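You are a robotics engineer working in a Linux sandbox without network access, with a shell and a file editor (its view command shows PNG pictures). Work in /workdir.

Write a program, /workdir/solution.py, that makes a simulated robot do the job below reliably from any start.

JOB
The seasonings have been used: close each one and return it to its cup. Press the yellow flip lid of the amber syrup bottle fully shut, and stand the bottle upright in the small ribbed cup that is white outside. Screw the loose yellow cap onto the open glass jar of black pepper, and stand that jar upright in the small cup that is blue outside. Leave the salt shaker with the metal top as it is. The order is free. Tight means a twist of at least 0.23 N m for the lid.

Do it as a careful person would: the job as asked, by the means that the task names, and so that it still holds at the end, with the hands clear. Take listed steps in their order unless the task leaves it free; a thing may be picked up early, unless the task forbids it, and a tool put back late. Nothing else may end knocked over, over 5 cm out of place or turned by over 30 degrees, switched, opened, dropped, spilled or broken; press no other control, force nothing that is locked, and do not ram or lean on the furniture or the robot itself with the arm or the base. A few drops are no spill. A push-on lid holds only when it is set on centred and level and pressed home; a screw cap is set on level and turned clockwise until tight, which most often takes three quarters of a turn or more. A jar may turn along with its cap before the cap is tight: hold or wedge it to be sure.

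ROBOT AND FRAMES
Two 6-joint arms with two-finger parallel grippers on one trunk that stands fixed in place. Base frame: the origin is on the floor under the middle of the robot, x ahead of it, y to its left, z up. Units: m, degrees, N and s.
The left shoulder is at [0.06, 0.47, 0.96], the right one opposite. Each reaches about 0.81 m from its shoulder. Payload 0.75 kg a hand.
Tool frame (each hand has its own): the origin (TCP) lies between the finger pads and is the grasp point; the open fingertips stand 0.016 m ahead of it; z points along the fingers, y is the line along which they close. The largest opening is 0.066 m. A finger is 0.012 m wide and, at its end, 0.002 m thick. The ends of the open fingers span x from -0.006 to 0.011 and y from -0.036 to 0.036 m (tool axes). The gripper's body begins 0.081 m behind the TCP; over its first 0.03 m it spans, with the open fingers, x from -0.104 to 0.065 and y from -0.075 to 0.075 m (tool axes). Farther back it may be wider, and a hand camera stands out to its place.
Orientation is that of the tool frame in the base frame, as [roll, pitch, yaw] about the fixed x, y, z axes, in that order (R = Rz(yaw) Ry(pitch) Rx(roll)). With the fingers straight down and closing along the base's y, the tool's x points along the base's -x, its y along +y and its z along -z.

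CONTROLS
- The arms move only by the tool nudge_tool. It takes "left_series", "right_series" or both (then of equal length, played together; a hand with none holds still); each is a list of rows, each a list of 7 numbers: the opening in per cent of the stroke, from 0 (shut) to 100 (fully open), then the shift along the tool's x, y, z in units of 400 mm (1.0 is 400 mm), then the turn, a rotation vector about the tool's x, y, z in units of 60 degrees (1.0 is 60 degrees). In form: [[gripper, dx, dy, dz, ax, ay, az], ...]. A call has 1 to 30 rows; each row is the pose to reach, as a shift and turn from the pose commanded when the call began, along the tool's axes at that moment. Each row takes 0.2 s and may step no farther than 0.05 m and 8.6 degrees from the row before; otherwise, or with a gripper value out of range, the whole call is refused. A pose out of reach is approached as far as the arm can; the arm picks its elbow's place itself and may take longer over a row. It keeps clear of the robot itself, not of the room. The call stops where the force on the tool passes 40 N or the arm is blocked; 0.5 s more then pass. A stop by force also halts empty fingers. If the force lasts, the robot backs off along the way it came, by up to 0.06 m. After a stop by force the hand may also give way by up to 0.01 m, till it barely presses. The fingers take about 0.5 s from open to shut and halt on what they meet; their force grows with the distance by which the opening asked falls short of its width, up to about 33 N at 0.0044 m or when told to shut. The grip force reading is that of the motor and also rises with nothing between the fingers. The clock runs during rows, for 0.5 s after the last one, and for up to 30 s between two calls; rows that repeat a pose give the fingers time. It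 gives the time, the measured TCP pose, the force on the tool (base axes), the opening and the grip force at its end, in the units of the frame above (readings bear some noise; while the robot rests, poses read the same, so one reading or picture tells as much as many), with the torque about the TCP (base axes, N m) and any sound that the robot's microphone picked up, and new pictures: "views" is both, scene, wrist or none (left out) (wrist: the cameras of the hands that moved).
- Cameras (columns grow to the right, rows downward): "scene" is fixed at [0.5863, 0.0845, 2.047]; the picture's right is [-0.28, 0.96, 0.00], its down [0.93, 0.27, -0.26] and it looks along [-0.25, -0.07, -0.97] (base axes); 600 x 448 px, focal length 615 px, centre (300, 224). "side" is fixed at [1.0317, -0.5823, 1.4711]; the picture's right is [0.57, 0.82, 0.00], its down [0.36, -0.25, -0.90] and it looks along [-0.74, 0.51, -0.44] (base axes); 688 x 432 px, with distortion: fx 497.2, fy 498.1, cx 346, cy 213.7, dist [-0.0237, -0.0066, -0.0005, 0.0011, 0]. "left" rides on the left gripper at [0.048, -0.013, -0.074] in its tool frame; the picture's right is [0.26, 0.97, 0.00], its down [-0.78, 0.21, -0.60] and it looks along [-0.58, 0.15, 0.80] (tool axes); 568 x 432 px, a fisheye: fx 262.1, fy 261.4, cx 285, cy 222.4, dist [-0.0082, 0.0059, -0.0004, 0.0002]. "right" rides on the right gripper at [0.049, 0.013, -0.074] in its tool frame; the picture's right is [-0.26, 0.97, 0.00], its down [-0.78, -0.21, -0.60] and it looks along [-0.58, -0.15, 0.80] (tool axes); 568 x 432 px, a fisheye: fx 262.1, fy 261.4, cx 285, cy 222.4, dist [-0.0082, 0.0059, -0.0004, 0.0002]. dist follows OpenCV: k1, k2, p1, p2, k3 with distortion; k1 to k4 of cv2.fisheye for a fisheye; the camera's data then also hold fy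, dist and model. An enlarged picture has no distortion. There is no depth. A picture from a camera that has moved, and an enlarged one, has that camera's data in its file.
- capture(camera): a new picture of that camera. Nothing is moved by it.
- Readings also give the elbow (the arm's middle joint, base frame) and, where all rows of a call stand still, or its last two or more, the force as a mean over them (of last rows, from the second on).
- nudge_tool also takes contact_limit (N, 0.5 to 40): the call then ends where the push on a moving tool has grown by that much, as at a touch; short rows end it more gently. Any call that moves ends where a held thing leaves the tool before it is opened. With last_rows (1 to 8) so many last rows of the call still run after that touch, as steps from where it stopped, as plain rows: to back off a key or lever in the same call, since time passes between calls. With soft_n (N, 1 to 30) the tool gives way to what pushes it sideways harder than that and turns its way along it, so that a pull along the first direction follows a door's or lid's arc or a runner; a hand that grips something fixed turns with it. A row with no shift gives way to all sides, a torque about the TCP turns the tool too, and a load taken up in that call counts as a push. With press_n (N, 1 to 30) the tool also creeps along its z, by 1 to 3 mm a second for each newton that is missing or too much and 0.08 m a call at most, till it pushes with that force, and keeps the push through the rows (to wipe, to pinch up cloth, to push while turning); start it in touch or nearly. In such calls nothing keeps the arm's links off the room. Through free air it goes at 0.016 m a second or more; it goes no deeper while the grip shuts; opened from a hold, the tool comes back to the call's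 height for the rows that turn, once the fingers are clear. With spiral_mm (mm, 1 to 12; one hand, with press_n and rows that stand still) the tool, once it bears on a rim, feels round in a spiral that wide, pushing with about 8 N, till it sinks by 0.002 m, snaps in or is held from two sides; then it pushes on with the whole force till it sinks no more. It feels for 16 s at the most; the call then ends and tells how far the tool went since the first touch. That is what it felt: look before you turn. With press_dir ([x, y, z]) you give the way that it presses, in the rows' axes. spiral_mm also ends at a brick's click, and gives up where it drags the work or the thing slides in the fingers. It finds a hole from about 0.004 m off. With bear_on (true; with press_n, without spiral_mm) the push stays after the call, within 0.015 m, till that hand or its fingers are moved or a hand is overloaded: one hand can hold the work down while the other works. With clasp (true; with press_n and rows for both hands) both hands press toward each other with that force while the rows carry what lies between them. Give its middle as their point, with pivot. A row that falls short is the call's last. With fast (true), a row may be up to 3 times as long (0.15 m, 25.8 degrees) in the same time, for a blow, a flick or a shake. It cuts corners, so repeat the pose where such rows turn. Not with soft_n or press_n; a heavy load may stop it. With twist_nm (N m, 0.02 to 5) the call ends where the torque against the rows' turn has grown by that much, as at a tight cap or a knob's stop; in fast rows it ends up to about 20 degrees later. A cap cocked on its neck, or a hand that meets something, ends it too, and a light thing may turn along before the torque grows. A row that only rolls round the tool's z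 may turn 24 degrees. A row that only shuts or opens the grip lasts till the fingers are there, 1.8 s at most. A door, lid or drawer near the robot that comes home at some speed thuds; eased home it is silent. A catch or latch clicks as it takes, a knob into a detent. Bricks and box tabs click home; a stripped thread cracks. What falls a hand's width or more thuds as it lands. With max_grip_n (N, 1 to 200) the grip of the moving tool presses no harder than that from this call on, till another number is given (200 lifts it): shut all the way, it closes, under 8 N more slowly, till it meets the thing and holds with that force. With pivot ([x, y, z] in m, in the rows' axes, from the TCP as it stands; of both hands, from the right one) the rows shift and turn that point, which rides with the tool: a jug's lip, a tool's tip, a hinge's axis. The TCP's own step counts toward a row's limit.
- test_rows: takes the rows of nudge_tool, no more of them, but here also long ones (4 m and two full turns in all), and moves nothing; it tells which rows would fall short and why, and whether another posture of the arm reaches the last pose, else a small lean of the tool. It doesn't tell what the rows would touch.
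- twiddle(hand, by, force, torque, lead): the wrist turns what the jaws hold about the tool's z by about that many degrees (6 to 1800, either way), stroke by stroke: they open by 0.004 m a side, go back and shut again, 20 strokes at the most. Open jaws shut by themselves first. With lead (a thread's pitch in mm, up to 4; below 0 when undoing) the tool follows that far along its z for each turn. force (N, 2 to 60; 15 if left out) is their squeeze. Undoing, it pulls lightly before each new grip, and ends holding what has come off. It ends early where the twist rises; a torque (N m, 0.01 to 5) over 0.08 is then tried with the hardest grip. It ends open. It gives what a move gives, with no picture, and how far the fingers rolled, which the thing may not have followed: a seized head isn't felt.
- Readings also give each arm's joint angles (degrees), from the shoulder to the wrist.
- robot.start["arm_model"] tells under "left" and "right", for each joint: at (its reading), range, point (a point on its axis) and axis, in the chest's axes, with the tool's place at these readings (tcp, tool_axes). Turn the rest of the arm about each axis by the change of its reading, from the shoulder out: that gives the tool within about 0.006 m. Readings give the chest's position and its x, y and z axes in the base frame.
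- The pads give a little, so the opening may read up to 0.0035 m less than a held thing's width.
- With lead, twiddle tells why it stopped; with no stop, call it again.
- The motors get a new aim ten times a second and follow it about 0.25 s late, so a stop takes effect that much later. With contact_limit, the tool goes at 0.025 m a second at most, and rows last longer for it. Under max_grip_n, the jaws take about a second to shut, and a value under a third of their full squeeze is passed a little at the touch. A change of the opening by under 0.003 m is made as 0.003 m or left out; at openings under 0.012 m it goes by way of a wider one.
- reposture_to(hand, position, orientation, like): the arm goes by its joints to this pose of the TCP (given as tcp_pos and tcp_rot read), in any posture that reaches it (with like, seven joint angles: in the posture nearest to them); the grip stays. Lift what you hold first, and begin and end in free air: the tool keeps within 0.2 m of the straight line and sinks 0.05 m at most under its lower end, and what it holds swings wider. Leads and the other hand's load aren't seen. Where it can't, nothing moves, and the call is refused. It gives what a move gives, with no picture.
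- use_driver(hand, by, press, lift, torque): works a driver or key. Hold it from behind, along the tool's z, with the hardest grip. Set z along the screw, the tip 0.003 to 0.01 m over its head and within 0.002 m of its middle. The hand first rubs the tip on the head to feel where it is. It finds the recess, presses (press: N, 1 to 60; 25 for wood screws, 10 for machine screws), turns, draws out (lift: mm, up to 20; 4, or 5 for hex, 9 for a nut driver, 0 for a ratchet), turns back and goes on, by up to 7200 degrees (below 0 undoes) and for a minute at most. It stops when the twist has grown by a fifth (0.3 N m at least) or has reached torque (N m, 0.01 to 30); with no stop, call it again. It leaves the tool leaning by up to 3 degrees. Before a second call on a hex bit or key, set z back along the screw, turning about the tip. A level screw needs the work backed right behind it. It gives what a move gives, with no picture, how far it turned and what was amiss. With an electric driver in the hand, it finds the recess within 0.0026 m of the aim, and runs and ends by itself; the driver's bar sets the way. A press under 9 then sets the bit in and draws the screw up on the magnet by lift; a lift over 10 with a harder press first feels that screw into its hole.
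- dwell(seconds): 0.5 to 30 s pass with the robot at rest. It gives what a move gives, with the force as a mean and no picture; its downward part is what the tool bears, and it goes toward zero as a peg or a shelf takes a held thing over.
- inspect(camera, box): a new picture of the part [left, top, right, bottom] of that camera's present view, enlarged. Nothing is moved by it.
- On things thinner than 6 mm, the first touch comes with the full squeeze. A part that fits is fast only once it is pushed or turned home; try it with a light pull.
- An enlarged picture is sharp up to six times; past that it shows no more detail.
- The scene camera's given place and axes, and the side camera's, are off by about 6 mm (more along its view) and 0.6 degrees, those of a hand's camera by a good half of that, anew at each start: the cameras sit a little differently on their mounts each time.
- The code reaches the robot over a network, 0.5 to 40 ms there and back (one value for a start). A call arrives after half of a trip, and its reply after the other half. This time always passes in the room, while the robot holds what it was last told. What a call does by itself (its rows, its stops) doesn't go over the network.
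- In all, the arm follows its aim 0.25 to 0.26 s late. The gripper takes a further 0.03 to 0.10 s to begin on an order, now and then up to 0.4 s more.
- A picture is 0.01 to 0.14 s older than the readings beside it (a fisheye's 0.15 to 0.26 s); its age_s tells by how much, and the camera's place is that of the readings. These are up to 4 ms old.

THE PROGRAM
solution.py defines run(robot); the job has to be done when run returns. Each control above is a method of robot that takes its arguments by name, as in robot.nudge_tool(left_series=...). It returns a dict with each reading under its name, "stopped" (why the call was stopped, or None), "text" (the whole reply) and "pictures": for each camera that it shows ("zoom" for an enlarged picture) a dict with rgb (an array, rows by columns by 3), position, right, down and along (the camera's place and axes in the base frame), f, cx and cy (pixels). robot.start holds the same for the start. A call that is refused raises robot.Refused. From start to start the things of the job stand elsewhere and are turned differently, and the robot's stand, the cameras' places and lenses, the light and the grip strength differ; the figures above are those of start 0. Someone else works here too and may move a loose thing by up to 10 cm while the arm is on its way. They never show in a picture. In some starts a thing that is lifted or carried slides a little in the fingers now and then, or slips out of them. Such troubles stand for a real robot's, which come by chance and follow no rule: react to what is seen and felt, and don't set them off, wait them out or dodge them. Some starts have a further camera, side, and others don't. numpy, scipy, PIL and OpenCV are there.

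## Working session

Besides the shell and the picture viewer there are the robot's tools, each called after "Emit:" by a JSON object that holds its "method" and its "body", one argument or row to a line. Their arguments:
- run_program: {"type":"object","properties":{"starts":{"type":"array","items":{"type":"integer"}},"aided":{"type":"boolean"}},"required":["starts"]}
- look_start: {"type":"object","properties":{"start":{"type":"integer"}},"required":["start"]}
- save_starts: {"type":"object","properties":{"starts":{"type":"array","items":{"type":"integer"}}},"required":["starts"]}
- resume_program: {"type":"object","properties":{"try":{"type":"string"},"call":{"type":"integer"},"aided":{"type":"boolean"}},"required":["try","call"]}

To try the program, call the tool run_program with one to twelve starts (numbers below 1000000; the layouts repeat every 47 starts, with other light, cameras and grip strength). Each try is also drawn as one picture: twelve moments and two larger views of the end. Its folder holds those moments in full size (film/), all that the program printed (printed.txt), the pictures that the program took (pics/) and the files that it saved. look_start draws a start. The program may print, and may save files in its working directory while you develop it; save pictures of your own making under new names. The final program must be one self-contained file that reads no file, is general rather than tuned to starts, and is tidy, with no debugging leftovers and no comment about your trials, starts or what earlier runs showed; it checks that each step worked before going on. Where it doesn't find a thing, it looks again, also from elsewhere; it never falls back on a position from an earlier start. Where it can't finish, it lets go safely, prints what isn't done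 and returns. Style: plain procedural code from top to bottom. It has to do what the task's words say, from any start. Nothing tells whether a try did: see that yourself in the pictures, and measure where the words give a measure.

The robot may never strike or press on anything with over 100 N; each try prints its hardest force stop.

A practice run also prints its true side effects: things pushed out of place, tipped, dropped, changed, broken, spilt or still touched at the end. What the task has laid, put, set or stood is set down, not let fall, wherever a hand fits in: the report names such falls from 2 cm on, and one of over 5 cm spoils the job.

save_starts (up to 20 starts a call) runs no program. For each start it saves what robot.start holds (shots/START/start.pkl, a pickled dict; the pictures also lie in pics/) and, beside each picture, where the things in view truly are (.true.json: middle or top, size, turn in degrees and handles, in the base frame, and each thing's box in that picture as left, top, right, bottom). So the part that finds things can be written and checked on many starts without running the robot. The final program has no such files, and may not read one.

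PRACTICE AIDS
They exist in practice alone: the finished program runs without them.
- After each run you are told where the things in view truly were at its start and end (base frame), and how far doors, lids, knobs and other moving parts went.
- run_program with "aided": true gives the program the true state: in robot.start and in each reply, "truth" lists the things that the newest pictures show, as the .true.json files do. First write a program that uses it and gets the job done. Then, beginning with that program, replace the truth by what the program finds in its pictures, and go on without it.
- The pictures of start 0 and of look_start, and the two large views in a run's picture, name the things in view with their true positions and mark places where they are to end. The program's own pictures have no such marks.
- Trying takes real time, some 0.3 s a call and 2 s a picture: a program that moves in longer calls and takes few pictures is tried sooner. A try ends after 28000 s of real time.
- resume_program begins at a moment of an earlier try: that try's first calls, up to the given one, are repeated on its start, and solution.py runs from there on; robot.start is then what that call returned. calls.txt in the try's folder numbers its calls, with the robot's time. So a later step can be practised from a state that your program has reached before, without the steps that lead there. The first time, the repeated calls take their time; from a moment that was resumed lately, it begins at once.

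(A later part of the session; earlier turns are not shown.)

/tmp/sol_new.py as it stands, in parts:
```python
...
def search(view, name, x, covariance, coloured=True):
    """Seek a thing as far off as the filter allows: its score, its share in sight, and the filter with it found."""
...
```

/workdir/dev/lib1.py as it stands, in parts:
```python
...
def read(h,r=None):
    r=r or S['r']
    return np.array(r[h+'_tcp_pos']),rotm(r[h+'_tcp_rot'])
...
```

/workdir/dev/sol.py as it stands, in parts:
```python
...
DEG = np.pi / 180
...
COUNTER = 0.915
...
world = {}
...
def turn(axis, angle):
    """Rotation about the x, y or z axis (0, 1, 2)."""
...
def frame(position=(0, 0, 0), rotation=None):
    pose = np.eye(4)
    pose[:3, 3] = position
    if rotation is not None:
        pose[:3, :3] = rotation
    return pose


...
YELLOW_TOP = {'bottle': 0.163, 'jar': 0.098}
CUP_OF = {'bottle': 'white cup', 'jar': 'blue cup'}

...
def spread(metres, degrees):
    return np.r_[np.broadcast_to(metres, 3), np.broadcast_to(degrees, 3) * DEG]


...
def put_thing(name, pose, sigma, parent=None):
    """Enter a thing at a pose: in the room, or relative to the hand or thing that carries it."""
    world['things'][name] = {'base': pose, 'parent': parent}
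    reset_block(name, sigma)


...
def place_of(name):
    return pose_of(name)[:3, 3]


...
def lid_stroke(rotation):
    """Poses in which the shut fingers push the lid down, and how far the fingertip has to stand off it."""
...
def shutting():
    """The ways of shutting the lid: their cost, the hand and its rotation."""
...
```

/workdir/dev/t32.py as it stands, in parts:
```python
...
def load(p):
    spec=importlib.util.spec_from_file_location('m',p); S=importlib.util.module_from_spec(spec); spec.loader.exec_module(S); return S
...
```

```bash
cd /workdir; sed -n '/STEP lid/,/PRINT/p' runs/057_start266/log.txt | cut -c1-220 | head -60; cd dev; timeout 500 python t34.py 2>&1 | head -70
```

```text
[21] STEP lid
[21] CHECKPOINT lid_21
[22] LOOK 22 scene bottle .91/.9 lid .86/.8 blue .61/.3 cap .96/1.0 jar .37/1.0 white .78/1.0 shaker .33/1.0 | err  
[23] nudge r 19  (542.4 -126.4 1172.7) F (-18 -9 -8) Mz 0.29 j6 -52 w65.9 
[24] LOOK 24 scene bottle .90/.9 lid .86/.8 blue .62/.3 cap .95/1.0 jar .35/1.0 white .77/1.0 shaker .36/1.0 | err  
[25] LOOK 25 right right .83/1.0 bottle .85/.5 lid .80/.9 blue .81/1.0 cap .85/1.0 jar .36/.4 | err  
[26] nudge r 8  (566.7 -13.3 1150.3) F (-17 -12 -3) Mz 0.41 j6 -74 w65.9 
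[26] >> measure_lid right
[27] LOOK 27 right right .89/1.0 blue .79/.5 | err  
[27] LOOK 27 right right .90/1.0 lid .84/.9 blue .75/.5 | err  
[27]    = 78.74419750877065
[28] nudge r 3  (567.6 -13.4 1151.9) F (-5 -4 -1) Mz 0.01 j6 -74 w0.0 
[29] nudge r 4  (566.2 -12.5 1134.0) F (18 9 3) Mz 0.47 j6 -79 w0.0 
[30] LOOK 30 right right .78/1.0 bottle .28/.3 lid .93/.8 blue .59/.3 | err  
[31] nudge r 5  (565.3 -12.8 1123.0) F (7 4 6) Mz 0.38 j6 -84 w0.0 
[32] nudge r 3  (566.7 -14.3 1117.0) F (5 1 2) Mz 0.37 j6 -82 w0.0 
[33] nudge r 25  (508.4 -8.3 1090.8) F (17 11 -1) Mz 0.41 j6 -101 w0.0 
[34] nudge r 8 press_n=8 (505.3 -10.3 1081.5) F (6 5 3) Mz -0.36 j6 -110 w0.0 
[35] nudge r 8 press_n=14 (505.2 -10.3 1041.8) F (2 3 6) Mz -0.27 j6 -124 w0.0 
[36] nudge r 8 press_n=20 (508.4 -11.5 1011.2) F (4 4 14) Mz -0.16 j6 -135 w0.0 
[37] nudge r 17  (509.8 -8.4 1098.7) F (2 1 -9) Mz 0.27 j6 -95 w0.0 
[38] nudge r 6  (507.5 -10.4 1128.7) F (4 5 -5) Mz -0.39 j6 -92 w0.0 
[39] nudge r 3  (507.5 -10.7 1129.5) F (1 2 -3) Mz -0.22 j6 -92 w65.9 
[39] >> measure_lid right
[40] LOOK 40 right right .91/1.0 bottle .10/.5 blue .81/.8 | err  
[40] LOOK 40 right right .91/1.0 bottle .09/.5 lid .19/.8 blue .81/.8 | err  
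[40] PRINT Starting afresh: the bottle is not where it was
[60] STEP lid
[60] CHECKPOINT lid_60
[61] LOOK 61 scene bottle .85/.9 lid .77/1.0 blue .43/.3 cap .92/1.0 jar .36/1.0 white .80/1.0 shaker .32/1.0 | err  
[61] >> stand_up bottle
[62] nudge l 3  (340.6 470.8 1175.6) F (-4 -1 -4) Mz 0.04 j6 0 w54.1 
[62] >> reach_round left bottle 175 -20
[63] nudge l 24  (404.0 160.7 1057.7) F (-11 12 -5) Mz 0.04 j6 -83 w54.1 
[64] LOOK 64 scene lid .77/1.0 blue .86/1.0 cap .93/1.0 white .80/1.0 shaker .27/1.0 bottle .80/.8 | err  
[64] DETECT shaker False  0.3s 
      ?shaker@.451,-.202,0 .32/1.0 
      ?shaker@.546,-.300,0 .27/1.0
[65] LOOK 65 left left .92/1.0 bottle .95/.6 lid .84/1.0 jar .52/.5 white .51/.3 | err  
[66] nudge l 11  (320.4 21.1 988.1) F (-7 18 -6) Mz 0.08 j6 -115 w54.1 
[67] LOOK 67 left left .92/1.0 bottle .89/.7 lid .87/1.0 white .72/.9 | err  
[68] nudge l 5  (329.7 19.4 961.3) F (-0 -4 6) Mz 0.13 j6 -115 w54.1 
[69] LOOK 69 left left .97/1.0 bottle .85/.7 lid .88/1.0 white .71/.7 | err  
[70] nudge l 5  (336.7 18.5 935.5) F (1 -4 6) Mz 0.11 j6 -115 w54.1 
[71] nudge l 3  (337.5 21.0 940.4) F (-7 16 -3) Mz -0.07 j6 -113 w54.1 
[72] nudge l 3  (337.7 19.3 941.3) F (-8 18 -4) Mz -0.11 j6 -113 w54.1 
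[73] LOOK 73 left left .97/1.0 bottle .72/.8 lid .88/1.0 white .66/.5 | err  
[74] nudge l 7  (338.3 18.2 940.1) F (-1 -2 9) Mz 0.21 j6 -113 w36.8 
[75] nudge l 5  (337.8 18.3 952.3) F (-5 11 -9) Mz -0.1 j6 -114 w36.5 
[76] nudge l 3  (338.6 15.3 954.6) F (3 -3 2) Mz 0.16 j6 -111 w36.8 
[77] nudge l 14  (393.3 138.2 951.8) F (-11 12 -5) Mz -0.23 j6 -41 w36.8 
[77] >> hover left bottle 2
[78] nudge l 24  (385.1 79.5 1130.6) F (16 -11 1) Mz -0.34 j6 -75 w36.8 
[79] nudge l 10  (393.4 143.3 1111.1) F (14 -9 -0) Mz -0.39 j6 -88 w36.8 
[79] >> study_hold left bottle
[79] >> side_view right
[80] nudge r 24  (334.3 -159.6 1180.4) F (-9 -13 -12) Mz 0.07 j6 0 w65.9 
[81] nudge r 7  (276.3 -79.2 1176.9) F (-8 -16 -16) Mz -0.02 j6 0 w65.9 
[83] nudge r 24  (373.1 -399.6 1184.0) F (12 4 7) Mz 0.03 j6 0 w65.9 
[84] nudge r 7  (345.0 -474.5 1180.9) F (11 1 7) Mz -0.01 j6 0 w65.9 
266 31 4.6 r tilt 80 swing 20 push 112 off 21 j3 64 j5 27 dj4 178
      5.2 l tilt 80 swing -20 push -117 off 26 j3 64 j5 28 dj4 178
      6.0 r tilt 70 swing 20 push 112 off 19 j3 54 j5 29 dj4 9
      6.6 l tilt 70 swing -20 push -117 off 24 j3 54 j5 29 dj4 11
      8.3 r tilt 70 swing 0 push 132 off 40 j3 57 j5 11 dj4 20
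      8.4 l tilt 80 swing 20 push -157 off 53 j3 60 j5 23 dj4 178
      8.4 r tilt 80 swing -20 push 152 off 53 j3 60 j5 22 dj4 178
      9.0 r tilt 80 swing 0 push 132 off 47 j3 66 j5 1 dj4 129
      9.5 l tilt 80 swing -40 push -97 off 14 j3 44 j5 54 dj4 8
      9.6 r tilt 80 swing 40 push 92 off 11 j3 43 j5 54 dj4 7
      10.2 l tilt 70 swing 0 push -137 off 50 j3 54 j5 10 dj4 19
      11.4 l tilt 70 swing 20 push -157 off 53 j3 48 j5 31 dj4 24
267 32 1.3 r tilt 40 swing 0 push 20 off 6 j3 75 j5 53 dj4 2
265 30 3.2 l tilt 70 swing -20 push -90 off 10 j3 64 j5 29 dj4 6
264 29 2.2 r tilt 50 swing 20 push 88 off 7 j3 69 j5 46 dj4 2
263 28 2.4 l tilt 70 swing 0 push -56 off 3 j3 58 j5 18 dj4 11
262 27 1.8 r tilt 40 swing 0 push 100 off 11 j3 73 j5 53 dj4 5
261 26 1.5 r tilt 60 swing 0 push 70 off 4 j3 72 j5 27 dj4 9
259 24 1.4 l tilt 60 swing 0 push -28 off 4 j3 63 j5 29 dj4 4
258 23 1.5 r tilt 60 swing 0 push -65 off 4 j3 73 j5 27 dj4 9
250 15 1.5 r tilt 40 swing 0 push 93 off 8 j3 80 j5 51 dj4 5
257 22 1.4 l tilt 60 swing 0 push -25 off 4 j3 68 j5 28 dj4 4
256 21 1.5 l tilt 60 swing 0 push -70 off 4 j3 72 j5 27 dj4 9
255 20 2.1 r tilt 50 swing -20 push -88 off 7 j3 74 j5 45 dj4 2
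254 19 1.2 l tilt 30 swing 0 push -22 off 7 j3 66 j5 69 dj4 1
253 18 1.2 r tilt 30 swing 0 push 38 off 7 j3 79 j5 65 dj4 2
252 17 2.1 r tilt 40 swing -20 push -96 off 9 j3 71 j5 56 dj4 2
251 16 1.4 r tilt 60 swing 0 push -52 off 3 j3 76 j5 26 dj4 8
249 14 1.4 l tilt 60 swing 0 push -52 off 4 j3 66 j5 29 dj4 7
248 13 1.3 r tilt 50 swing 0 push -35 off 5 j3 72 j5 41 dj4 4
247 12 2.5 r tilt 70 swing 0 push 70 off 3 j3 68 j5 15 dj4 15
239 4 1.2 r tilt 30 swing 0 push 56 off 7 j3 83 j5 64 dj4 3
213 25 1.8 r tilt 40 swing 0 push 100 off 11 j3 71 j5 53 dj4 5
187 46 2.2 r tilt 60 swing 0 push 68 off 4 j3 58 j5 32 dj4 7
186 45 3.0 r tilt 60 swing 20 push 100 off 13 j3 69 j5 35 dj4 2
185 44 2.3 r tilt 70 swing 0 push -18 off 3 j3 58 j5 16 dj4 5
184 43 2.9 l tilt 70 swing 0 push -34 off 3 j3 51 j5 19 dj4 7
183 42 2.1 l tilt 60 swing 0 push -87 off 8 j3 66 j5 28 dj4 9
180 39 1.3 r tilt 40 swing 0 push -2 off 6 j3 74 j5 54 dj4 0
179 38 1.2 r tilt 40 swing 0 push -69 off 5 j3 71 j5 54 dj4 4
176 35 2.3 l tilt 70 swing 0 push -22 off 3 j3 58 j5 16 dj4 6
175 34 1.4 r tilt 40 swing 0 push -55 off 7 j3 74 j5 53 dj4 4
146 5 1.2 r tilt 40 swing 0 push -24 off 5 j3 72 j5 54 dj4 2
131 37 1.4 r tilt 50 swing 0 push -81 off 6 j3 80 j5 38 dj4 7
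130 36 1.3 r tilt 40 swing 0 push -56 off 6 j3 71 j5 54 dj4 4
127 33 1.2 r tilt 40 swing 0 push -44 off 5 j3 77 j5 52 dj4 4
```

```bash
cd /workdir; ls -d runs/*_start{31,78,125,172,219,266} 2>/dev/null; for d in runs/*_start125 runs/*_start78 runs/*_start31; do echo $d; sed -n '/STEP lid/,/STEP bottle/p' $d/log.txt 2>/dev/null| cut -c1-170 | head -30; done; ls runs/057_start266 | head -40
```

```text
runs/008_start31
runs/009_start31
runs/022_start31
runs/023_start31
runs/057_start266
runs/*_start125
runs/*_start78
runs/008_start31
runs/009_start31
runs/022_start31
[23] STEP lid
[23] CHECKPOINT lid_23
[24] nudge r 24  (568.3 -25.7 1150.3) F (-18 -12 -5) Mz 0.37 j6 -69 w66.0 
[25] nudge r 2  (569.5 -7.2 1149.2) F (-19 -14 -4) Mz 0.38 j6 -74 w66.0 
[26] LOOK 26 right right .92/1.0 lid .86/.9 blue .75/.5 | err  bo(1.9 5.4) ca(-1.7 7.8) bl(-3.0 8.4) wh(2.4 4.8) ja(-0.2 5.8) sh(3.9 3.9) 
[26] PRINT Starting afresh: the bottle is not where it was
[26] >> free_hands
[27] nudge l 3  (341.2 479.5 1176.5) F (2 0 0) Mz 0.01 j6 0 w66.0 
[28] nudge l 2  (343.0 471.9 1175.7) F (-10 -2 -12) Mz 0.08 j6 0 w66.0 
[29] nudge r 3  (570.3 -5.9 1148.8) F (-14 -9 -3) Mz 0.1 j6 -73 w66.0 
[30] nudge r 24  (382.3 -433.1 1171.5) F (13 1 10) Mz 0.06 j6 -5 w66.0 
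[31] nudge r 3  (345.8 -470.9 1170.0) F (12 1 9) Mz 0.1 j6 0 w66.0 
[31] >> survey
[32] nudge l 2  (341.9 471.5 1176.2) F (11 0 11) Mz -0.08 j6 0 w66.0 
[33] nudge r 2  (346.6 -470.8 1169.6) F (-10 -2 -12) Mz 0.06 j6 0 w66.0 
[34] LOOK 34 scene bottle .89/.7 lid .74/1.0 blue .92/1.0 cap .97/1.0 jar .49/1.0 white .76/1.0 shaker .38/1.0 | err  bo(2.1 5.5) ca(-1.5 8.0) bl(-2.8 8.6) wh(2.5 4.9) ja
[35] nudge l 12  (371.3 359.8 1185.5) F (-10 6 -10) Mz -0.07 j6 10 w66.0 
[37] nudge l 10  (361.9 199.8 1186.2) F (-8 7 -8) Mz 0.02 j6 -11 w66.0 
[39] nudge l 15  (341.5 98.0 1189.1) F (-10 20 -20) Mz -0.13 j6 37 w66.0 
[41] nudge l 24  (370.5 421.7 1188.7) F (11 -4 12) Mz 0.07 j6 6 w66.0 
[42] nudge l 6  (340.4 470.8 1177.5) F (10 -1 12) Mz -0.08 j6 0 w66.0 
[43] nudge r 12  (367.8 -361.1 1188.2) F (-10 -6 -10) Mz 0.05 j6 11 w66.0 
[45] nudge r 10  (362.0 -201.3 1188.6) F (-10 -9 -11) Mz -0.04 j6 -10 w66.0 
[47] nudge r 15  (340.6 -96.1 1190.9) F (-10 -21 -19) Mz 0.19 j6 38 w66.0 
[49] nudge r 24  (377.0 -418.1 1185.2) F (12 4 12) Mz -0.11 j6 7 w66.0 
[50] nudge r 6  (349.2 -470.0 1170.4) F (12 2 12) Mz -0.12 j6 0 w66.0 
[50] LOOK 34 scene bottle .89/.7 lid .74/1.0 blue .92/1.0 cap .97/1.0 jar .49/1.0 white .76/1.0 shaker .35/1.0 | err  bo(2.3 5.6) ca(-1.4 8.2) bl(-2.7 8.8) wh(2.6 5.0) ja
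[50] LOOK 36 left left .93/1.0 blue .91/1.0 cap .96/1.0 white .75/.6 | err  bo(2.2 5.5) ca(-1.5 8.1) bl(-2.8 8.7) wh(2.6 5.0) ja(0.1 5.8) sh(4.2 3.9) 
[50] LOOK 38 left left .80/1.0 bottle .91/1.0 lid .86/.9 white .70/.7 | err  bo(2.2 5.6) ca(-1.6 8.1) bl(-2.9 8.7) wh(2.6 5.0) ja(0.0 5.8) sh(4.2 4.0) 
[50] LOOK 40 left left .95/1.0 bottle .91/.9 lid .86/.9 blue .78/.6 cap .93/1.0 jar .58/.8 white .71/1.0 shaker .26/.5 | err  bo(2.2 5.5) ca(-1.5 8.1) bl(-2.8 8.6) wh(2.6
runs/023_start31
[21] STEP lid
[21] CHECKPOINT lid_21
[22] nudge r 24  (568.1 -60.2 1161.8) F (-20 -13 -9) Mz 0.17 j6 -42 w66.0 
[23] nudge r 4  (566.5 -4.5 1152.9) F (-22 -16 -9) Mz 0.22 j6 -48 w66.0 
[24] LOOK 24 right right .92/1.0 lid .84/.9 blue .85/1.0 cap .92/.8 | err  bo(0.2 5.1) ca(-2.6 7.4) bl(-3.8 7.9) wh(0.7 4.4) ja(-1.4 5.5) sh(1.6 3.0) 
[25] nudge r 3  (565.9 -2.6 1154.0) F (-19 -12 -7) Mz 0.01 j6 -48 w0.0 
[26] nudge r 4  (568.8 -2.8 1127.9) F (27 17 7) Mz 0.27 j6 -52 w0.0 
[27] nudge r 4  (566.4 -7.5 1141.0) F (18 14 3) Mz -0.31 j6 -52 w0.0 
[28] LOOK 28 right right .79/1.0 lid .84/1.0 blue .85/1.0 cap .94/.5 | err  bo(0.2 5.0) ca(-2.5 7.3) bl(-3.7 7.7) wh(0.7 4.3) ja(-1.3 5.4) sh(1.6 3.0) 
[29] nudge r 5  (565.9 -7.2 1122.1) F (24 15 5) Mz 0.31 j6 -57 w0.0 
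[30] nudge r 25  (507.1 -5.6 1106.1) F (20 14 2) Mz 0.34 j6 -68 w0.0 heard: click
[31] nudge r 8 press_n=8 (505.1 -6.9 1103.0) F (14 10 8) Mz 0.37 j6 -77 w0.0 
[32] nudge r 6  (505.9 -6.2 1129.2) F (-17 -12 -5) Mz -0.34 j6 -60 w0.0 
[33] nudge r 3  (506.0 -6.4 1128.9) F (2 3 -1) Mz -0.2 j6 -60 w65.8 
[33] >> measure_lid right
[34] LOOK 34 right right .92/1.0 bottle .72/.6 blue .82/1.0 cap .88/1.0 jar .38/.4 | err  bo(1.2 4.6) ca(-2.5 7.1) bl(-3.6 7.5) wh(0.9 4.4) ja(-1.2 5.3) sh(1.8 3.1) 
[34] LOOK 34 right right .92/1.0 bottle .90/.4 lid .77/.9 blue .82/1.0 cap .89/1.0 jar .37/.4 | err  bo(1.5 4.7) ca(-2.4 7.1) bl(-3.6 7.5) wh(1.0 4.4) ja(-1.2 5.2) sh(2.0
[34]    = -2.103037325621767
[34] STEP bottle
calls.txt
cp_bottle_111.pkl
cp_cap_227.pkl
cp_capon_154.pkl
cp_jar_272.pkl
cp_lid_21.pkl
cp_lid_60.pkl
film
film.png
log.pkl
log.txt
o_005_scene.jpg
o_007_left.jpg
o_009_left.jpg
o_011_left.jpg
o_015_right.jpg
o_017_right.jpg
o_019_right.jpg
o_022_scene.jpg
o_024_scene.jpg
o_025_right.jpg
o_027_right.jpg
o_030_right.jpg
o_040_right.jpg
o_044_scene.jpg
o_046_left.jpg
o_048_left.jpg
o_050_left.jpg
o_054_right.jpg
o_056_right.jpg
o_058_right.jpg
o_061_scene.jpg
o_064_scene.jpg
o_065_left.jpg
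o_067_left.jpg
o_069_left.jpg
o_073_left.jpg
o_082_right.jpg
o_085_left.jpg
o_087_left.jpg
```

```bash
cd /workdir/runs/057_start266; ls film; python - <<'EOF'
import cv2,numpy as np
ims=[cv2.imread(f) for f in ('o_025_right.jpg','o_027_right.jpg','o_030_right.jpg','o_040_right.jpg')]
cv2.imwrite('/tmp/a.png',np.vstack([np.hstack(ims[:2]),np.hstack(ims[2:])]))
EOF
```

```text
00_0s.png
01_34s.png
02_94s.png
03_133s.png
04_220s.png
05_280s.png
06_345s.png
07_402s.png
08_481s.png
09_538s.png
10_571s.png
11_592s.png
```

View /tmp/a.png

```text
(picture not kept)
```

```bash
cd /workdir; cat > dev/t36.py <<'EOF'
"""End of the lid stroke against its plan, and where the click came."""
import sys,glob,re,pickle; sys.path.insert(0,'/workdir/dev')
import numpy as np
from scipy.spatial.transform import Rotation
rows=[]
for d in sys.argv[1:]:
    try: t=open(d+'/log.txt').read()
    except OSError: continue
    m=re.search(r'STEP lid(.*?)(STEP|PRINT|$)',t,re.S)
    if not m: continue
    N=[l for l in m.group(1).split('\n') if ' nudge ' in l]
    k=[i for i,l in enumerate(N) if 'press_n' in l]
    if not k: continue
    P=lambda l:np.array(re.search(r'\((-?[\d.]+) (-?[\d.]+) (-?[\d.]+)\) F',l).groups(),float)
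    g=N[k[0]-1]; last=N[k[-1]]
    print(d[5:],int(d.split('start')[1])%47,'glide-click' if 'click' in g else 'press-click' if any('click' in N[i] for i in k) else 'NONE',len(k),'end',P(g),'press moved',(P(last)-P(g)).round(1))
EOF
python dev/t36.py runs/05[0-7]* runs/04[5-9]* | awk '{print}' | cut -c1-130 | tail -100
```

```text
050_start206 18 glide-click 1 end [ 384.2 -113.  1111.3] press moved [ 1.   2.2 -1.8]
050_start207 19 press-click 1 end [ 414.2   80.  1116.2] press moved [ 1.  -2.  -6.4]
050_start208 20 glide-click 1 end [ 565.5 -243.2 1109.8] press moved [-1.4 -1.5 -1.4]
051_start208 20 glide-click 1 end [ 564. -243. 1110.] press moved [-1.6 -1.2 -2.1]
056_start239 4 glide-click 1 end [ 382.6 -131.8 1110.5] press moved [ 0.4  1.8 -0.2]
056_start247 12 press-click 1 end [ 505.3   36.6 1113.3] press moved [ 0.2  1.1 -9.1]
056_start248 13 glide-click 1 end [ 610.2 -239.3 1109.6] press moved [ 2.4  0.6 -0.4]
056_start249 14 press-click 1 end [ 425.5  -64.5 1112.4] press moved [ 0.8 -1.5 -5.4]
056_start250 15 glide-click 1 end [ 502.7 -230.8 1110.3] press moved [-1.4  0.1 -0.4]
056_start251 16 glide-click 1 end [ 607.5 -184.6 1107. ] press moved [ 2.3  1.3 -0.4]
056_start252 17 glide-click 1 end [ 530.3 -269.7 1110.1] press moved [-0.7 -0.9 -0.4]
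056_start253 18 glide-click 1 end [ 385.3 -110.6 1111. ] press moved [ 0.3  2.3 -0.1]
056_start254 19 glide-click 1 end [ 412.1   78.4 1112.3] press moved [ 1.1 -2.1 -1. ]
056_start255 20 glide-click 1 end [ 563.  -246.7 1110.9] press moved [-1.5 -1.5 -3. ]
056_start256 21 press-click 1 end [ 401.3  -58.6 1114.5] press moved [-0.3 -2.8 -8.5]
056_start257 22 glide-click 1 end [ 502.1    9.3 1107.3] press moved [ 1.2 -3.9 -0.4]
057_start118 24 glide-click 1 end [ 476.1  -37.3 1107.8] press moved [ 0.8 -4.4 -0.8]
057_start250 15 glide-click 1 end [ 503.2 -230.5 1110.1] press moved [-1.5 -0.2  0. ]
057_start258 23 press-click 1 end [ 554.4  -85.1 1113.1] press moved [ 3.  0. -7.]
057_start259 24 press-click 1 end [ 478.2  -38.  1114.2] press moved [-0.8 -4.2 -7.2]
057_start261 26 glide-click 1 end [ 515.2  -33.7 1108.9] press moved [ 0.8  1.2 -1.2]
057_start262 27 glide-click 1 end [ 481.3 -150.1 1111.6] press moved [-0.8 -0.5 -1.2]
057_start263 28 press-click 1 end [ 468.7  -93.3 1110.2] press moved [ 0.  -0.5 -5.2]
057_start264 29 glide-click 1 end [ 480.8  -96.7 1109.6] press moved [-3.2  0.8 -0.4]
057_start265 30 NONE 1 end [ 581.4   92.1 1106. ] press moved [-1.5  0.3 -1. ]
057_start266 31 NONE 3 end [ 508.4   -8.3 1090.8] press moved [  0.   -3.2 -79.6]
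057_start267 32 press-click 1 end [ 413.7  -52.1 1114. ] press moved [ 0.9  2.4 -4.1]
```

```bash
cd /workdir/dev; cat > t37.py <<'EOF'
import sys,glob,pickle,copy; sys.path.insert(0,'/workdir/dev')
import sol
from sol import *
n,w,_=pickle.load(open('../runs/057_start266/cp_lid_21.pkl','rb')); world.update({'lost':set(),**w})
print({k:place_of(k)[:2].round(3).tolist() for k in world['things']}, world['edge'])
for k in ('cap','jar','shaker','blue cup','white cup'): del world['things'][k]
for place in [(0.36,0),(0.42,0),(0.48,0),(0.52,0),(0.58,0),(0.42,0.12),(0.42,0.24),(0.55,0.25),(0.62,0.2)]:
    out=[]
    for yaw in range(0,360,30):
        put_thing('bottle',frame((*place,COUNTER),turn(2,yaw*DEG)),spread(0.001,1))
        c,h,r=min(shutting(),key=lambda o:o[0]); out.append('%.1f/%2.0f'%(c,1000*lid_stroke(r)[1]))
    print(place,' '.join(out),flush=True)
EOF
timeout 550 python t37.py
```

```text
{'bottle': [0.523, 0.003], 'cap': [0.453, 0.388], 'lid': [0.541, 0.002], 'blue cup': [0.414, 0.498], 'white cup': [0.417, -0.102], 'jar': [0.311, 0.28], 'shaker': [0.451, -0.206]} 0.29600000000000004
(0.36, 0) 1.3/ 6 1.2/ 6 1.8/ 8 2.6/12 1.7/ 8 1.2/ 6 1.3/ 6 1.3/ 6 1.3/ 6 1.2/ 5 1.3/ 6 1.3/ 6
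(0.42, 0) 1.3/ 5 1.3/ 5 2.0/11 3.2/ 8 2.0/11 1.3/ 5 1.3/ 5 1.3/ 5 1.4/ 5 1.3/ 4 1.4/ 5 1.3/ 5
(0.48, 0) 1.4/ 4 1.5/ 4 2.4/13 4.0/19 2.4/13 1.5/ 4 1.4/ 5 1.4/ 5 1.4/ 5 1.4/ 4 1.4/ 4 1.4/ 4
(0.52, 0) 1.4/ 4 1.6/ 4 2.8/ 7 4.8/23 2.8/ 7 1.6/ 4 1.4/ 4 1.4/ 4 1.4/ 4 1.4/ 4 1.4/ 4 1.4/ 4
(0.58, 0) 2.2/ 3 2.7/ 3 4.5/ 9 11.4/26 4.3/ 9 2.7/ 3 2.2/ 3 2.2/ 3 2.2/ 3 2.2/ 3 2.1/ 3 2.1/ 3
(0.42, 0.12) 2.2/ 3 2.3/ 3 2.7/20 2.7/20 1.8/11 1.1/ 6 1.2/ 7 1.2/ 7 1.2/ 7 1.2/ 7 1.1/ 6 1.7/10
(0.42, 0.24) 1.5/12 1.7/12 1.5/10 1.7/12 1.5/11 1.0/ 6 1.2/10 1.2/ 8 1.1/ 7 1.2/ 6 1.2/ 9 1.1/ 7
(0.55, 0.25) 2.1/14 3.4/14 3.7/29 3.9/30 2.6/17 1.6/ 9 1.2/ 6 1.2/ 6 1.2/ 7 1.2/ 7 1.2/ 5 1.3/ 6
(0.62, 0.2) 3.0/10 5.3/18 7.7/52 6.5/23 3.5/16 2.1/ 4 1.4/ 5 1.3/ 5 1.3/ 5 1.4/ 5 1.3/ 4 1.9/ 8
```

Emit:
{"method": "run_program", "body": {
  "starts": [266,313,360,265,186,184,263,247]
}}

```text
start 266: the program ran to its end; ended at 154 s after 74 calls; force stops 0; side effects: none; picture: runs/058_start266/film.png
truly, at the start (base frame, m): cane syrup bottle flip lid middle [0.54, 0.002, 1.102], turned to 80.0 degrees (shut 0.0, open 150.0); cane syrup bottle middle [0.521, 0.003, 0.998], turned -92.0 degrees; fat dish top [0.415, -0.102, 0.923], turned 111.0 degrees; spice jar middle [0.31, 0.277, 0.965], turned -163.0 degrees; ramekin top [0.41, 0.496, 0.923], turned -90.0 degrees; lid middle [0.45, 0.386, 0.924], turned -90.0 degrees; salt shaker middle [0.45, -0.204, 0.959], turned -90.0 degrees; ramekin middle [0.41, 0.496, 0.938], turned -90.0 degrees; drippings dish middle [0.415, -0.102, 0.938], turned 111.0 degrees
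truly, at the end (base frame, m): cane syrup bottle flip lid middle [0.417, 0.036, 1.086], turned to -0.0 degrees (shut 0.0, open 150.0); cane syrup bottle middle [0.417, 0.036, 0.998], turned -98.0 degrees; fat dish top [0.415, -0.102, 0.923], turned 111.0 degrees; spice jar middle [0.31, 0.277, 0.965], turned -163.0 degrees; ramekin top [0.41, 0.496, 0.923], turned -90.0 degrees; ramekin middle [0.41, 0.496, 0.938], turned -90.0 degrees; lid middle [0.45, 0.386, 0.924], turned -90.0 degrees; salt shaker middle [0.45, -0.204, 0.959], turned -90.0 degrees; drippings dish middle [0.415, -0.102, 0.938], turned 111.0 degrees
truly, parts that move: cane syrup bottle flip lid turns from 0 (shut) to 150 (open) degrees: 80 at the start, -0 to 80 on the way, -0 at the end
Not done: the bottle is not in the white cup
Not done: the jar's cap is not tight
Not done: the jar is not in the blue cup

start 313: the program ran to its end; ended at 199 s after 95 calls; force stops 0; side effects: none; picture: runs/058_start313/film.png
truly, at the start (base frame, m): cane syrup bottle flip lid middle [0.54, 0.002, 1.102], turned to 80.0 degrees (shut 0.0, open 150.0); cane syrup bottle middle [0.521, 0.003, 0.998], turned -92.0 degrees; fat dish top [0.415, -0.102, 0.923], turned 111.0 degrees; spice jar middle [0.31, 0.277, 0.965], turned -163.0 degrees; ramekin top [0.41, 0.496, 0.923], turned -90.0 degrees; ramekin middle [0.41, 0.496, 0.938], turned -90.0 degrees; lid middle [0.45, 0.386, 0.924], turned -90.0 degrees; salt shaker middle [0.45, -0.204, 0.959], turned -90.0 degrees; drippings dish middle [0.415, -0.102, 0.938], turned 111.0 degrees
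truly, at the end (base frame, m): cane syrup bottle flip lid middle [0.443, 0.023, 1.086], turned to -0.0 degrees (shut 0.0, open 150.0); cane syrup bottle middle [0.443, 0.023, 0.998], turned -112.0 degrees; fat dish top [0.415, -0.102, 0.923], turned 111.0 degrees; spice jar middle [0.31, 0.277, 0.965], turned -163.0 degrees; ramekin top [0.41, 0.496, 0.923], turned -90.0 degrees; ramekin middle [0.41, 0.496, 0.938], turned -90.0 degrees; lid middle [0.45, 0.386, 0.924], turned -90.0 degrees; salt shaker middle [0.45, -0.204, 0.959], turned -90.0 degrees; drippings dish middle [0.415, -0.102, 0.938], turned 111.0 degrees
truly, parts that move: cane syrup bottle flip lid turns from 0 (shut) to 150 (open) degrees: 80 at the start, -0 to 87.3 on the way, -0 at the end
Not done: the bottle is not in the white cup
Not done: the jar's cap is not tight
Not done: the jar is not in the blue cup

start 360: the program ran to its end; ended at 157 s after 77 calls; force stops 0; side effects: none; picture: runs/058_start360/film.png
truly, at the start (base frame, m): cane syrup bottle flip lid middle [0.54, 0.002, 1.102], turned to 80.0 degrees (shut 0.0, open 150.0); cane syrup bottle middle [0.521, 0.003, 0.998], turned -92.0 degrees; fat dish top [0.415, -0.102, 0.923], turned 111.0 degrees; spice jar middle [0.31, 0.277, 0.965], turned -163.0 degrees; ramekin top [0.41, 0.496, 0.923], turned -90.0 degrees; lid middle [0.45, 0.386, 0.924], turned -90.0 degrees; salt shaker middle [0.45, -0.204, 0.959], turned -90.0 degrees; ramekin middle [0.41, 0.496, 0.938], turned -90.0 degrees; drippings dish middle [0.415, -0.102, 0.938], turned 111.0 degrees
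truly, at the end (base frame, m): cane syrup bottle flip lid middle [0.416, 0.033, 1.086], turned to -0.0 degrees (shut 0.0, open 150.0); cane syrup bottle middle [0.416, 0.033, 0.998], turned -98.0 degrees; fat dish top [0.415, -0.102, 0.923], turned 111.0 degrees; spice jar middle [0.31, 0.277, 0.965], turned -163.0 degrees; ramekin top [0.41, 0.496, 0.923], turned -90.0 degrees; ramekin middle [0.41, 0.496, 0.938], turned -90.0 degrees; lid middle [0.45, 0.386, 0.924], turned -90.0 degrees; salt shaker middle [0.45, -0.204, 0.959], turned -90.0 degrees; drippings dish middle [0.415, -0.102, 0.938], turned 111.0 degrees
truly, parts that move: cane syrup bottle flip lid turns from 0 (shut) to 150 (open) degrees: 80 at the start, -0 to 80 on the way, -0 at the end
Not done: the bottle is not in the white cup
Not done: the jar's cap is not tight
Not done: the jar is not in the blue cup

start 265: the program ran to its end; ended at 103 s after 44 calls; force stops 0; side effects: none; picture: runs/058_start265/film.png
truly, at the start (base frame, m): cane syrup bottle flip lid middle [0.606, 0.097, 1.102], turned to 80.0 degrees (shut 0.0, open 150.0); cane syrup bottle middle [0.59, 0.086, 0.998], turned -55.0 degrees; fat dish top [0.384, -0.166, 0.923], turned -79.0 degrees; spice jar middle [0.407, 0.28, 0.965], turned -28.0 degrees; ramekin top [0.46, 0.387, 0.923], turned -90.0 degrees; ramekin middle [0.46, 0.387, 0.938], turned -90.0 degrees; salt shaker middle [0.5, -0.313, 0.959], turned -90.0 degrees; lid middle [0.5, 0.277, 0.924], turned -90.0 degrees; drippings dish middle [0.384, -0.166, 0.938], turned -79.0 degrees
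truly, at the end (base frame, m): cane syrup bottle flip lid middle [0.59, 0.086, 1.086], turned to -0.0 degrees (shut 0.0, open 150.0); cane syrup bottle middle [0.59, 0.086, 0.998], turned -55.0 degrees; fat dish top [0.384, -0.166, 0.923], turned -79.0 degrees; spice jar middle [0.407, 0.28, 0.965], turned -28.0 degrees; ramekin top [0.46, 0.387, 0.923], turned -90.0 degrees; ramekin middle [0.46, 0.387, 0.938], turned -90.0 degrees; salt shaker middle [0.5, -0.313, 0.959], turned -90.0 degrees; lid middle [0.5, 0.277, 0.924], turned -90.0 degrees; drippings dish middle [0.384, -0.166, 0.938], turned -79.0 degrees
truly, parts that move: cane syrup bottle flip lid turns from 0 (shut) to 150 (open) degrees: 80 at the start, -0 to 80 on the way, -0 at the end
Not done: the bottle is not in the white cup
Not done: the jar's cap is not tight
Not done: the jar is not in the blue cup

start 186: the program ran to its end; ended at 102 s after 43 calls; force stops 0; side effects: none; picture: runs/058_start186/film.png
truly, at the start (base frame, m): cane syrup bottle flip lid middle [0.493, -0.037, 1.102], turned to 80.0 degrees (shut 0.0, open 150.0); cane syrup bottle middle [0.474, -0.033, 0.998], turned -102.0 degrees; fat dish top [0.549, -0.194, 0.923], turned -73.0 degrees; spice jar middle [0.476, 0.1, 0.965], turned -152.0 degrees; ramekin top [0.333, 0.337, 0.923], turned 104.0 degrees; ramekin middle [0.333, 0.337, 0.938], turned 104.0 degrees; salt shaker middle [0.45, -0.358, 0.959], turned -90.0 degrees; lid middle [0.45, 0.232, 0.924], turned -90.0 degrees; drippings dish middle [0.549, -0.194, 0.938], turned -73.0 degrees
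truly, at the end (base frame, m): cane syrup bottle flip lid middle [0.474, -0.033, 1.086], turned to -0.0 degrees (shut 0.0, open 150.0); cane syrup bottle middle [0.474, -0.033, 0.998], turned -102.0 degrees; fat dish top [0.549, -0.194, 0.923], turned -73.0 degrees; spice jar middle [0.476, 0.1, 0.965], turned -152.0 degrees; ramekin top [0.333, 0.337, 0.923], turned 104.0 degrees; salt shaker middle [0.45, -0.358, 0.959], turned -90.0 degrees; ramekin middle [0.333, 0.337, 0.938], turned 104.0 degrees; lid middle [0.45, 0.232, 0.924], turned -90.0 degrees; drippings dish middle [0.549, -0.194, 0.938], turned -73.0 degrees
truly, parts that move: cane syrup bottle flip lid turns from 0 (shut) to 150 (open) degrees: 80 at the start, -0 to 80 on the way, -0 at the end
Not done: the bottle is not in the white cup
Not done: the jar's cap is not tight
Not done: the jar is not in the blue cup

start 184: the program ran to its end; ended at 107 s after 45 calls; force stops 0; side effects: none; picture: runs/058_start184/film.png
truly, at the start (base frame, m): cane syrup bottle flip lid middle [0.568, -0.023, 1.102], turned to 80.0 degrees (shut 0.0, open 150.0); cane syrup bottle middle [0.571, -0.042, 0.998], turned 9.0 degrees; fat dish top [0.365, -0.17, 0.923], turned -105.0 degrees; spice jar middle [0.34, 0.238, 0.965], turned 17.0 degrees; ramekin top [0.336, 0.341, 0.923], turned -174.0 degrees; ramekin middle [0.336, 0.341, 0.938], turned -174.0 degrees; salt shaker middle [0.45, -0.312, 0.959], turned -90.0 degrees; lid middle [0.45, 0.278, 0.924], turned -90.0 degrees; drippings dish middle [0.365, -0.17, 0.938], turned -105.0 degrees
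truly, at the end (base frame, m): cane syrup bottle flip lid middle [0.571, -0.042, 1.086], turned to -0.0 degrees (shut 0.0, open 150.0); cane syrup bottle middle [0.571, -0.042, 0.998], turned 9.0 degrees; fat dish top [0.365, -0.17, 0.923], turned -105.0 degrees; spice jar middle [0.34, 0.238, 0.965], turned 17.0 degrees; ramekin top [0.336, 0.341, 0.923], turned -174.0 degrees; ramekin middle [0.336, 0.341, 0.938], turned -174.0 degrees; salt shaker middle [0.45, -0.312, 0.959], turned -90.0 degrees; lid middle [0.45, 0.278, 0.924], turned -90.0 degrees; drippings dish middle [0.365, -0.17, 0.938], turned -105.0 degrees
truly, parts that move: cane syrup bottle flip lid turns from 0 (shut) to 150 (open) degrees: 80 at the start, -0 to 80 on the way, -0 at the end
Not done: the bottle is not in the white cup
Not done: the jar's cap is not tight
Not done: the jar is not in the blue cup

start 263: the program ran to its end; ended at 106 s after 45 calls; force stops 0; side effects: none; picture: runs/058_start263/film.png
truly, at the start (base frame, m): cane syrup bottle flip lid middle [0.482, -0.074, 1.102], turned to 80.0 degrees (shut 0.0, open 150.0); cane syrup bottle middle [0.476, -0.092, 0.998], turned -19.0 degrees; fat dish top [0.38, -0.329, 0.923], turned 168.0 degrees; spice jar middle [0.332, 0.08, 0.965], turned 37.0 degrees; ramekin top [0.381, 0.198, 0.923], turned 58.0 degrees; drippings dish middle [0.38, -0.329, 0.938], turned 168.0 degrees; salt shaker middle [0.485, -0.4, 0.959], turned -90.0 degrees; ramekin middle [0.381, 0.198, 0.938], turned 58.0 degrees; lid middle [0.485, 0.19, 0.924], turned -90.0 degrees
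truly, at the end (base frame, m): cane syrup bottle flip lid middle [0.476, -0.092, 1.086], turned to -0.0 degrees (shut 0.0, open 150.0); cane syrup bottle middle [0.476, -0.092, 0.998], turned -19.0 degrees; fat dish top [0.38, -0.329, 0.923], turned 168.0 degrees; spice jar middle [0.332, 0.08, 0.965], turned 37.0 degrees; ramekin top [0.381, 0.198, 0.923], turned 58.0 degrees; salt shaker middle [0.485, -0.4, 0.959], turned -90.0 degrees; drippings dish middle [0.38, -0.329, 0.938], turned 168.0 degrees; ramekin middle [0.381, 0.198, 0.938], turned 58.0 degrees; lid middle [0.485, 0.19, 0.924], turned -90.0 degrees
truly, parts that move: cane syrup bottle flip lid turns from 0 (shut) to 150 (open) degrees: 80 at the start, -0 to 80 on the way, -0 at the end
Not done: the bottle is not in the white cup
Not done: the jar's cap is not tight
Not done: the jar is not in the blue cup

start 247: the program ran to its end; ended at 108 s after 46 calls; force stops 0; side effects: none; picture: runs/058_start247/film.png
truly, at the start (base frame, m): cane syrup bottle flip lid middle [0.524, 0.021, 1.102], turned to 80.0 degrees (shut 0.0, open 150.0); cane syrup bottle middle [0.515, 0.038, 0.998], turned -153.0 degrees; fat dish top [0.499, -0.253, 0.923], turned -83.0 degrees; spice jar middle [0.623, 0.179, 0.965], turned 149.0 degrees; ramekin top [0.468, 0.227, 0.923], turned 93.0 degrees; salt shaker middle [0.55, -0.339, 0.959], turned -90.0 degrees; drippings dish middle [0.499, -0.253, 0.938], turned -83.0 degrees; ramekin middle [0.468, 0.227, 0.938], turned 93.0 degrees; lid middle [0.55, 0.251, 0.924], turned -90.0 degrees
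truly, at the end (base frame, m): cane syrup bottle flip lid middle [0.515, 0.038, 1.086], turned to -0.0 degrees (shut 0.0, open 150.0); cane syrup bottle middle [0.515, 0.038, 0.998], turned -153.0 degrees; fat dish top [0.499, -0.253, 0.923], turned -83.0 degrees; spice jar middle [0.623, 0.179, 0.965], turned 149.0 degrees; ramekin top [0.468, 0.227, 0.923], turned 93.0 degrees; salt shaker middle [0.55, -0.339, 0.959], turned -90.0 degrees; drippings dish middle [0.499, -0.253, 0.938], turned -83.0 degrees; ramekin middle [0.468, 0.227, 0.938], turned 93.0 degrees; lid middle [0.55, 0.251, 0.924], turned -90.0 degrees
truly, parts that move: cane syrup bottle flip lid turns from 0 (shut) to 150 (open) degrees: 80 at the start, -0 to 80 on the way, -0 at the end
Not done: the bottle is not in the white cup
Not done: the jar's cap is not tight
Not done: the jar is not in the blue cup
```

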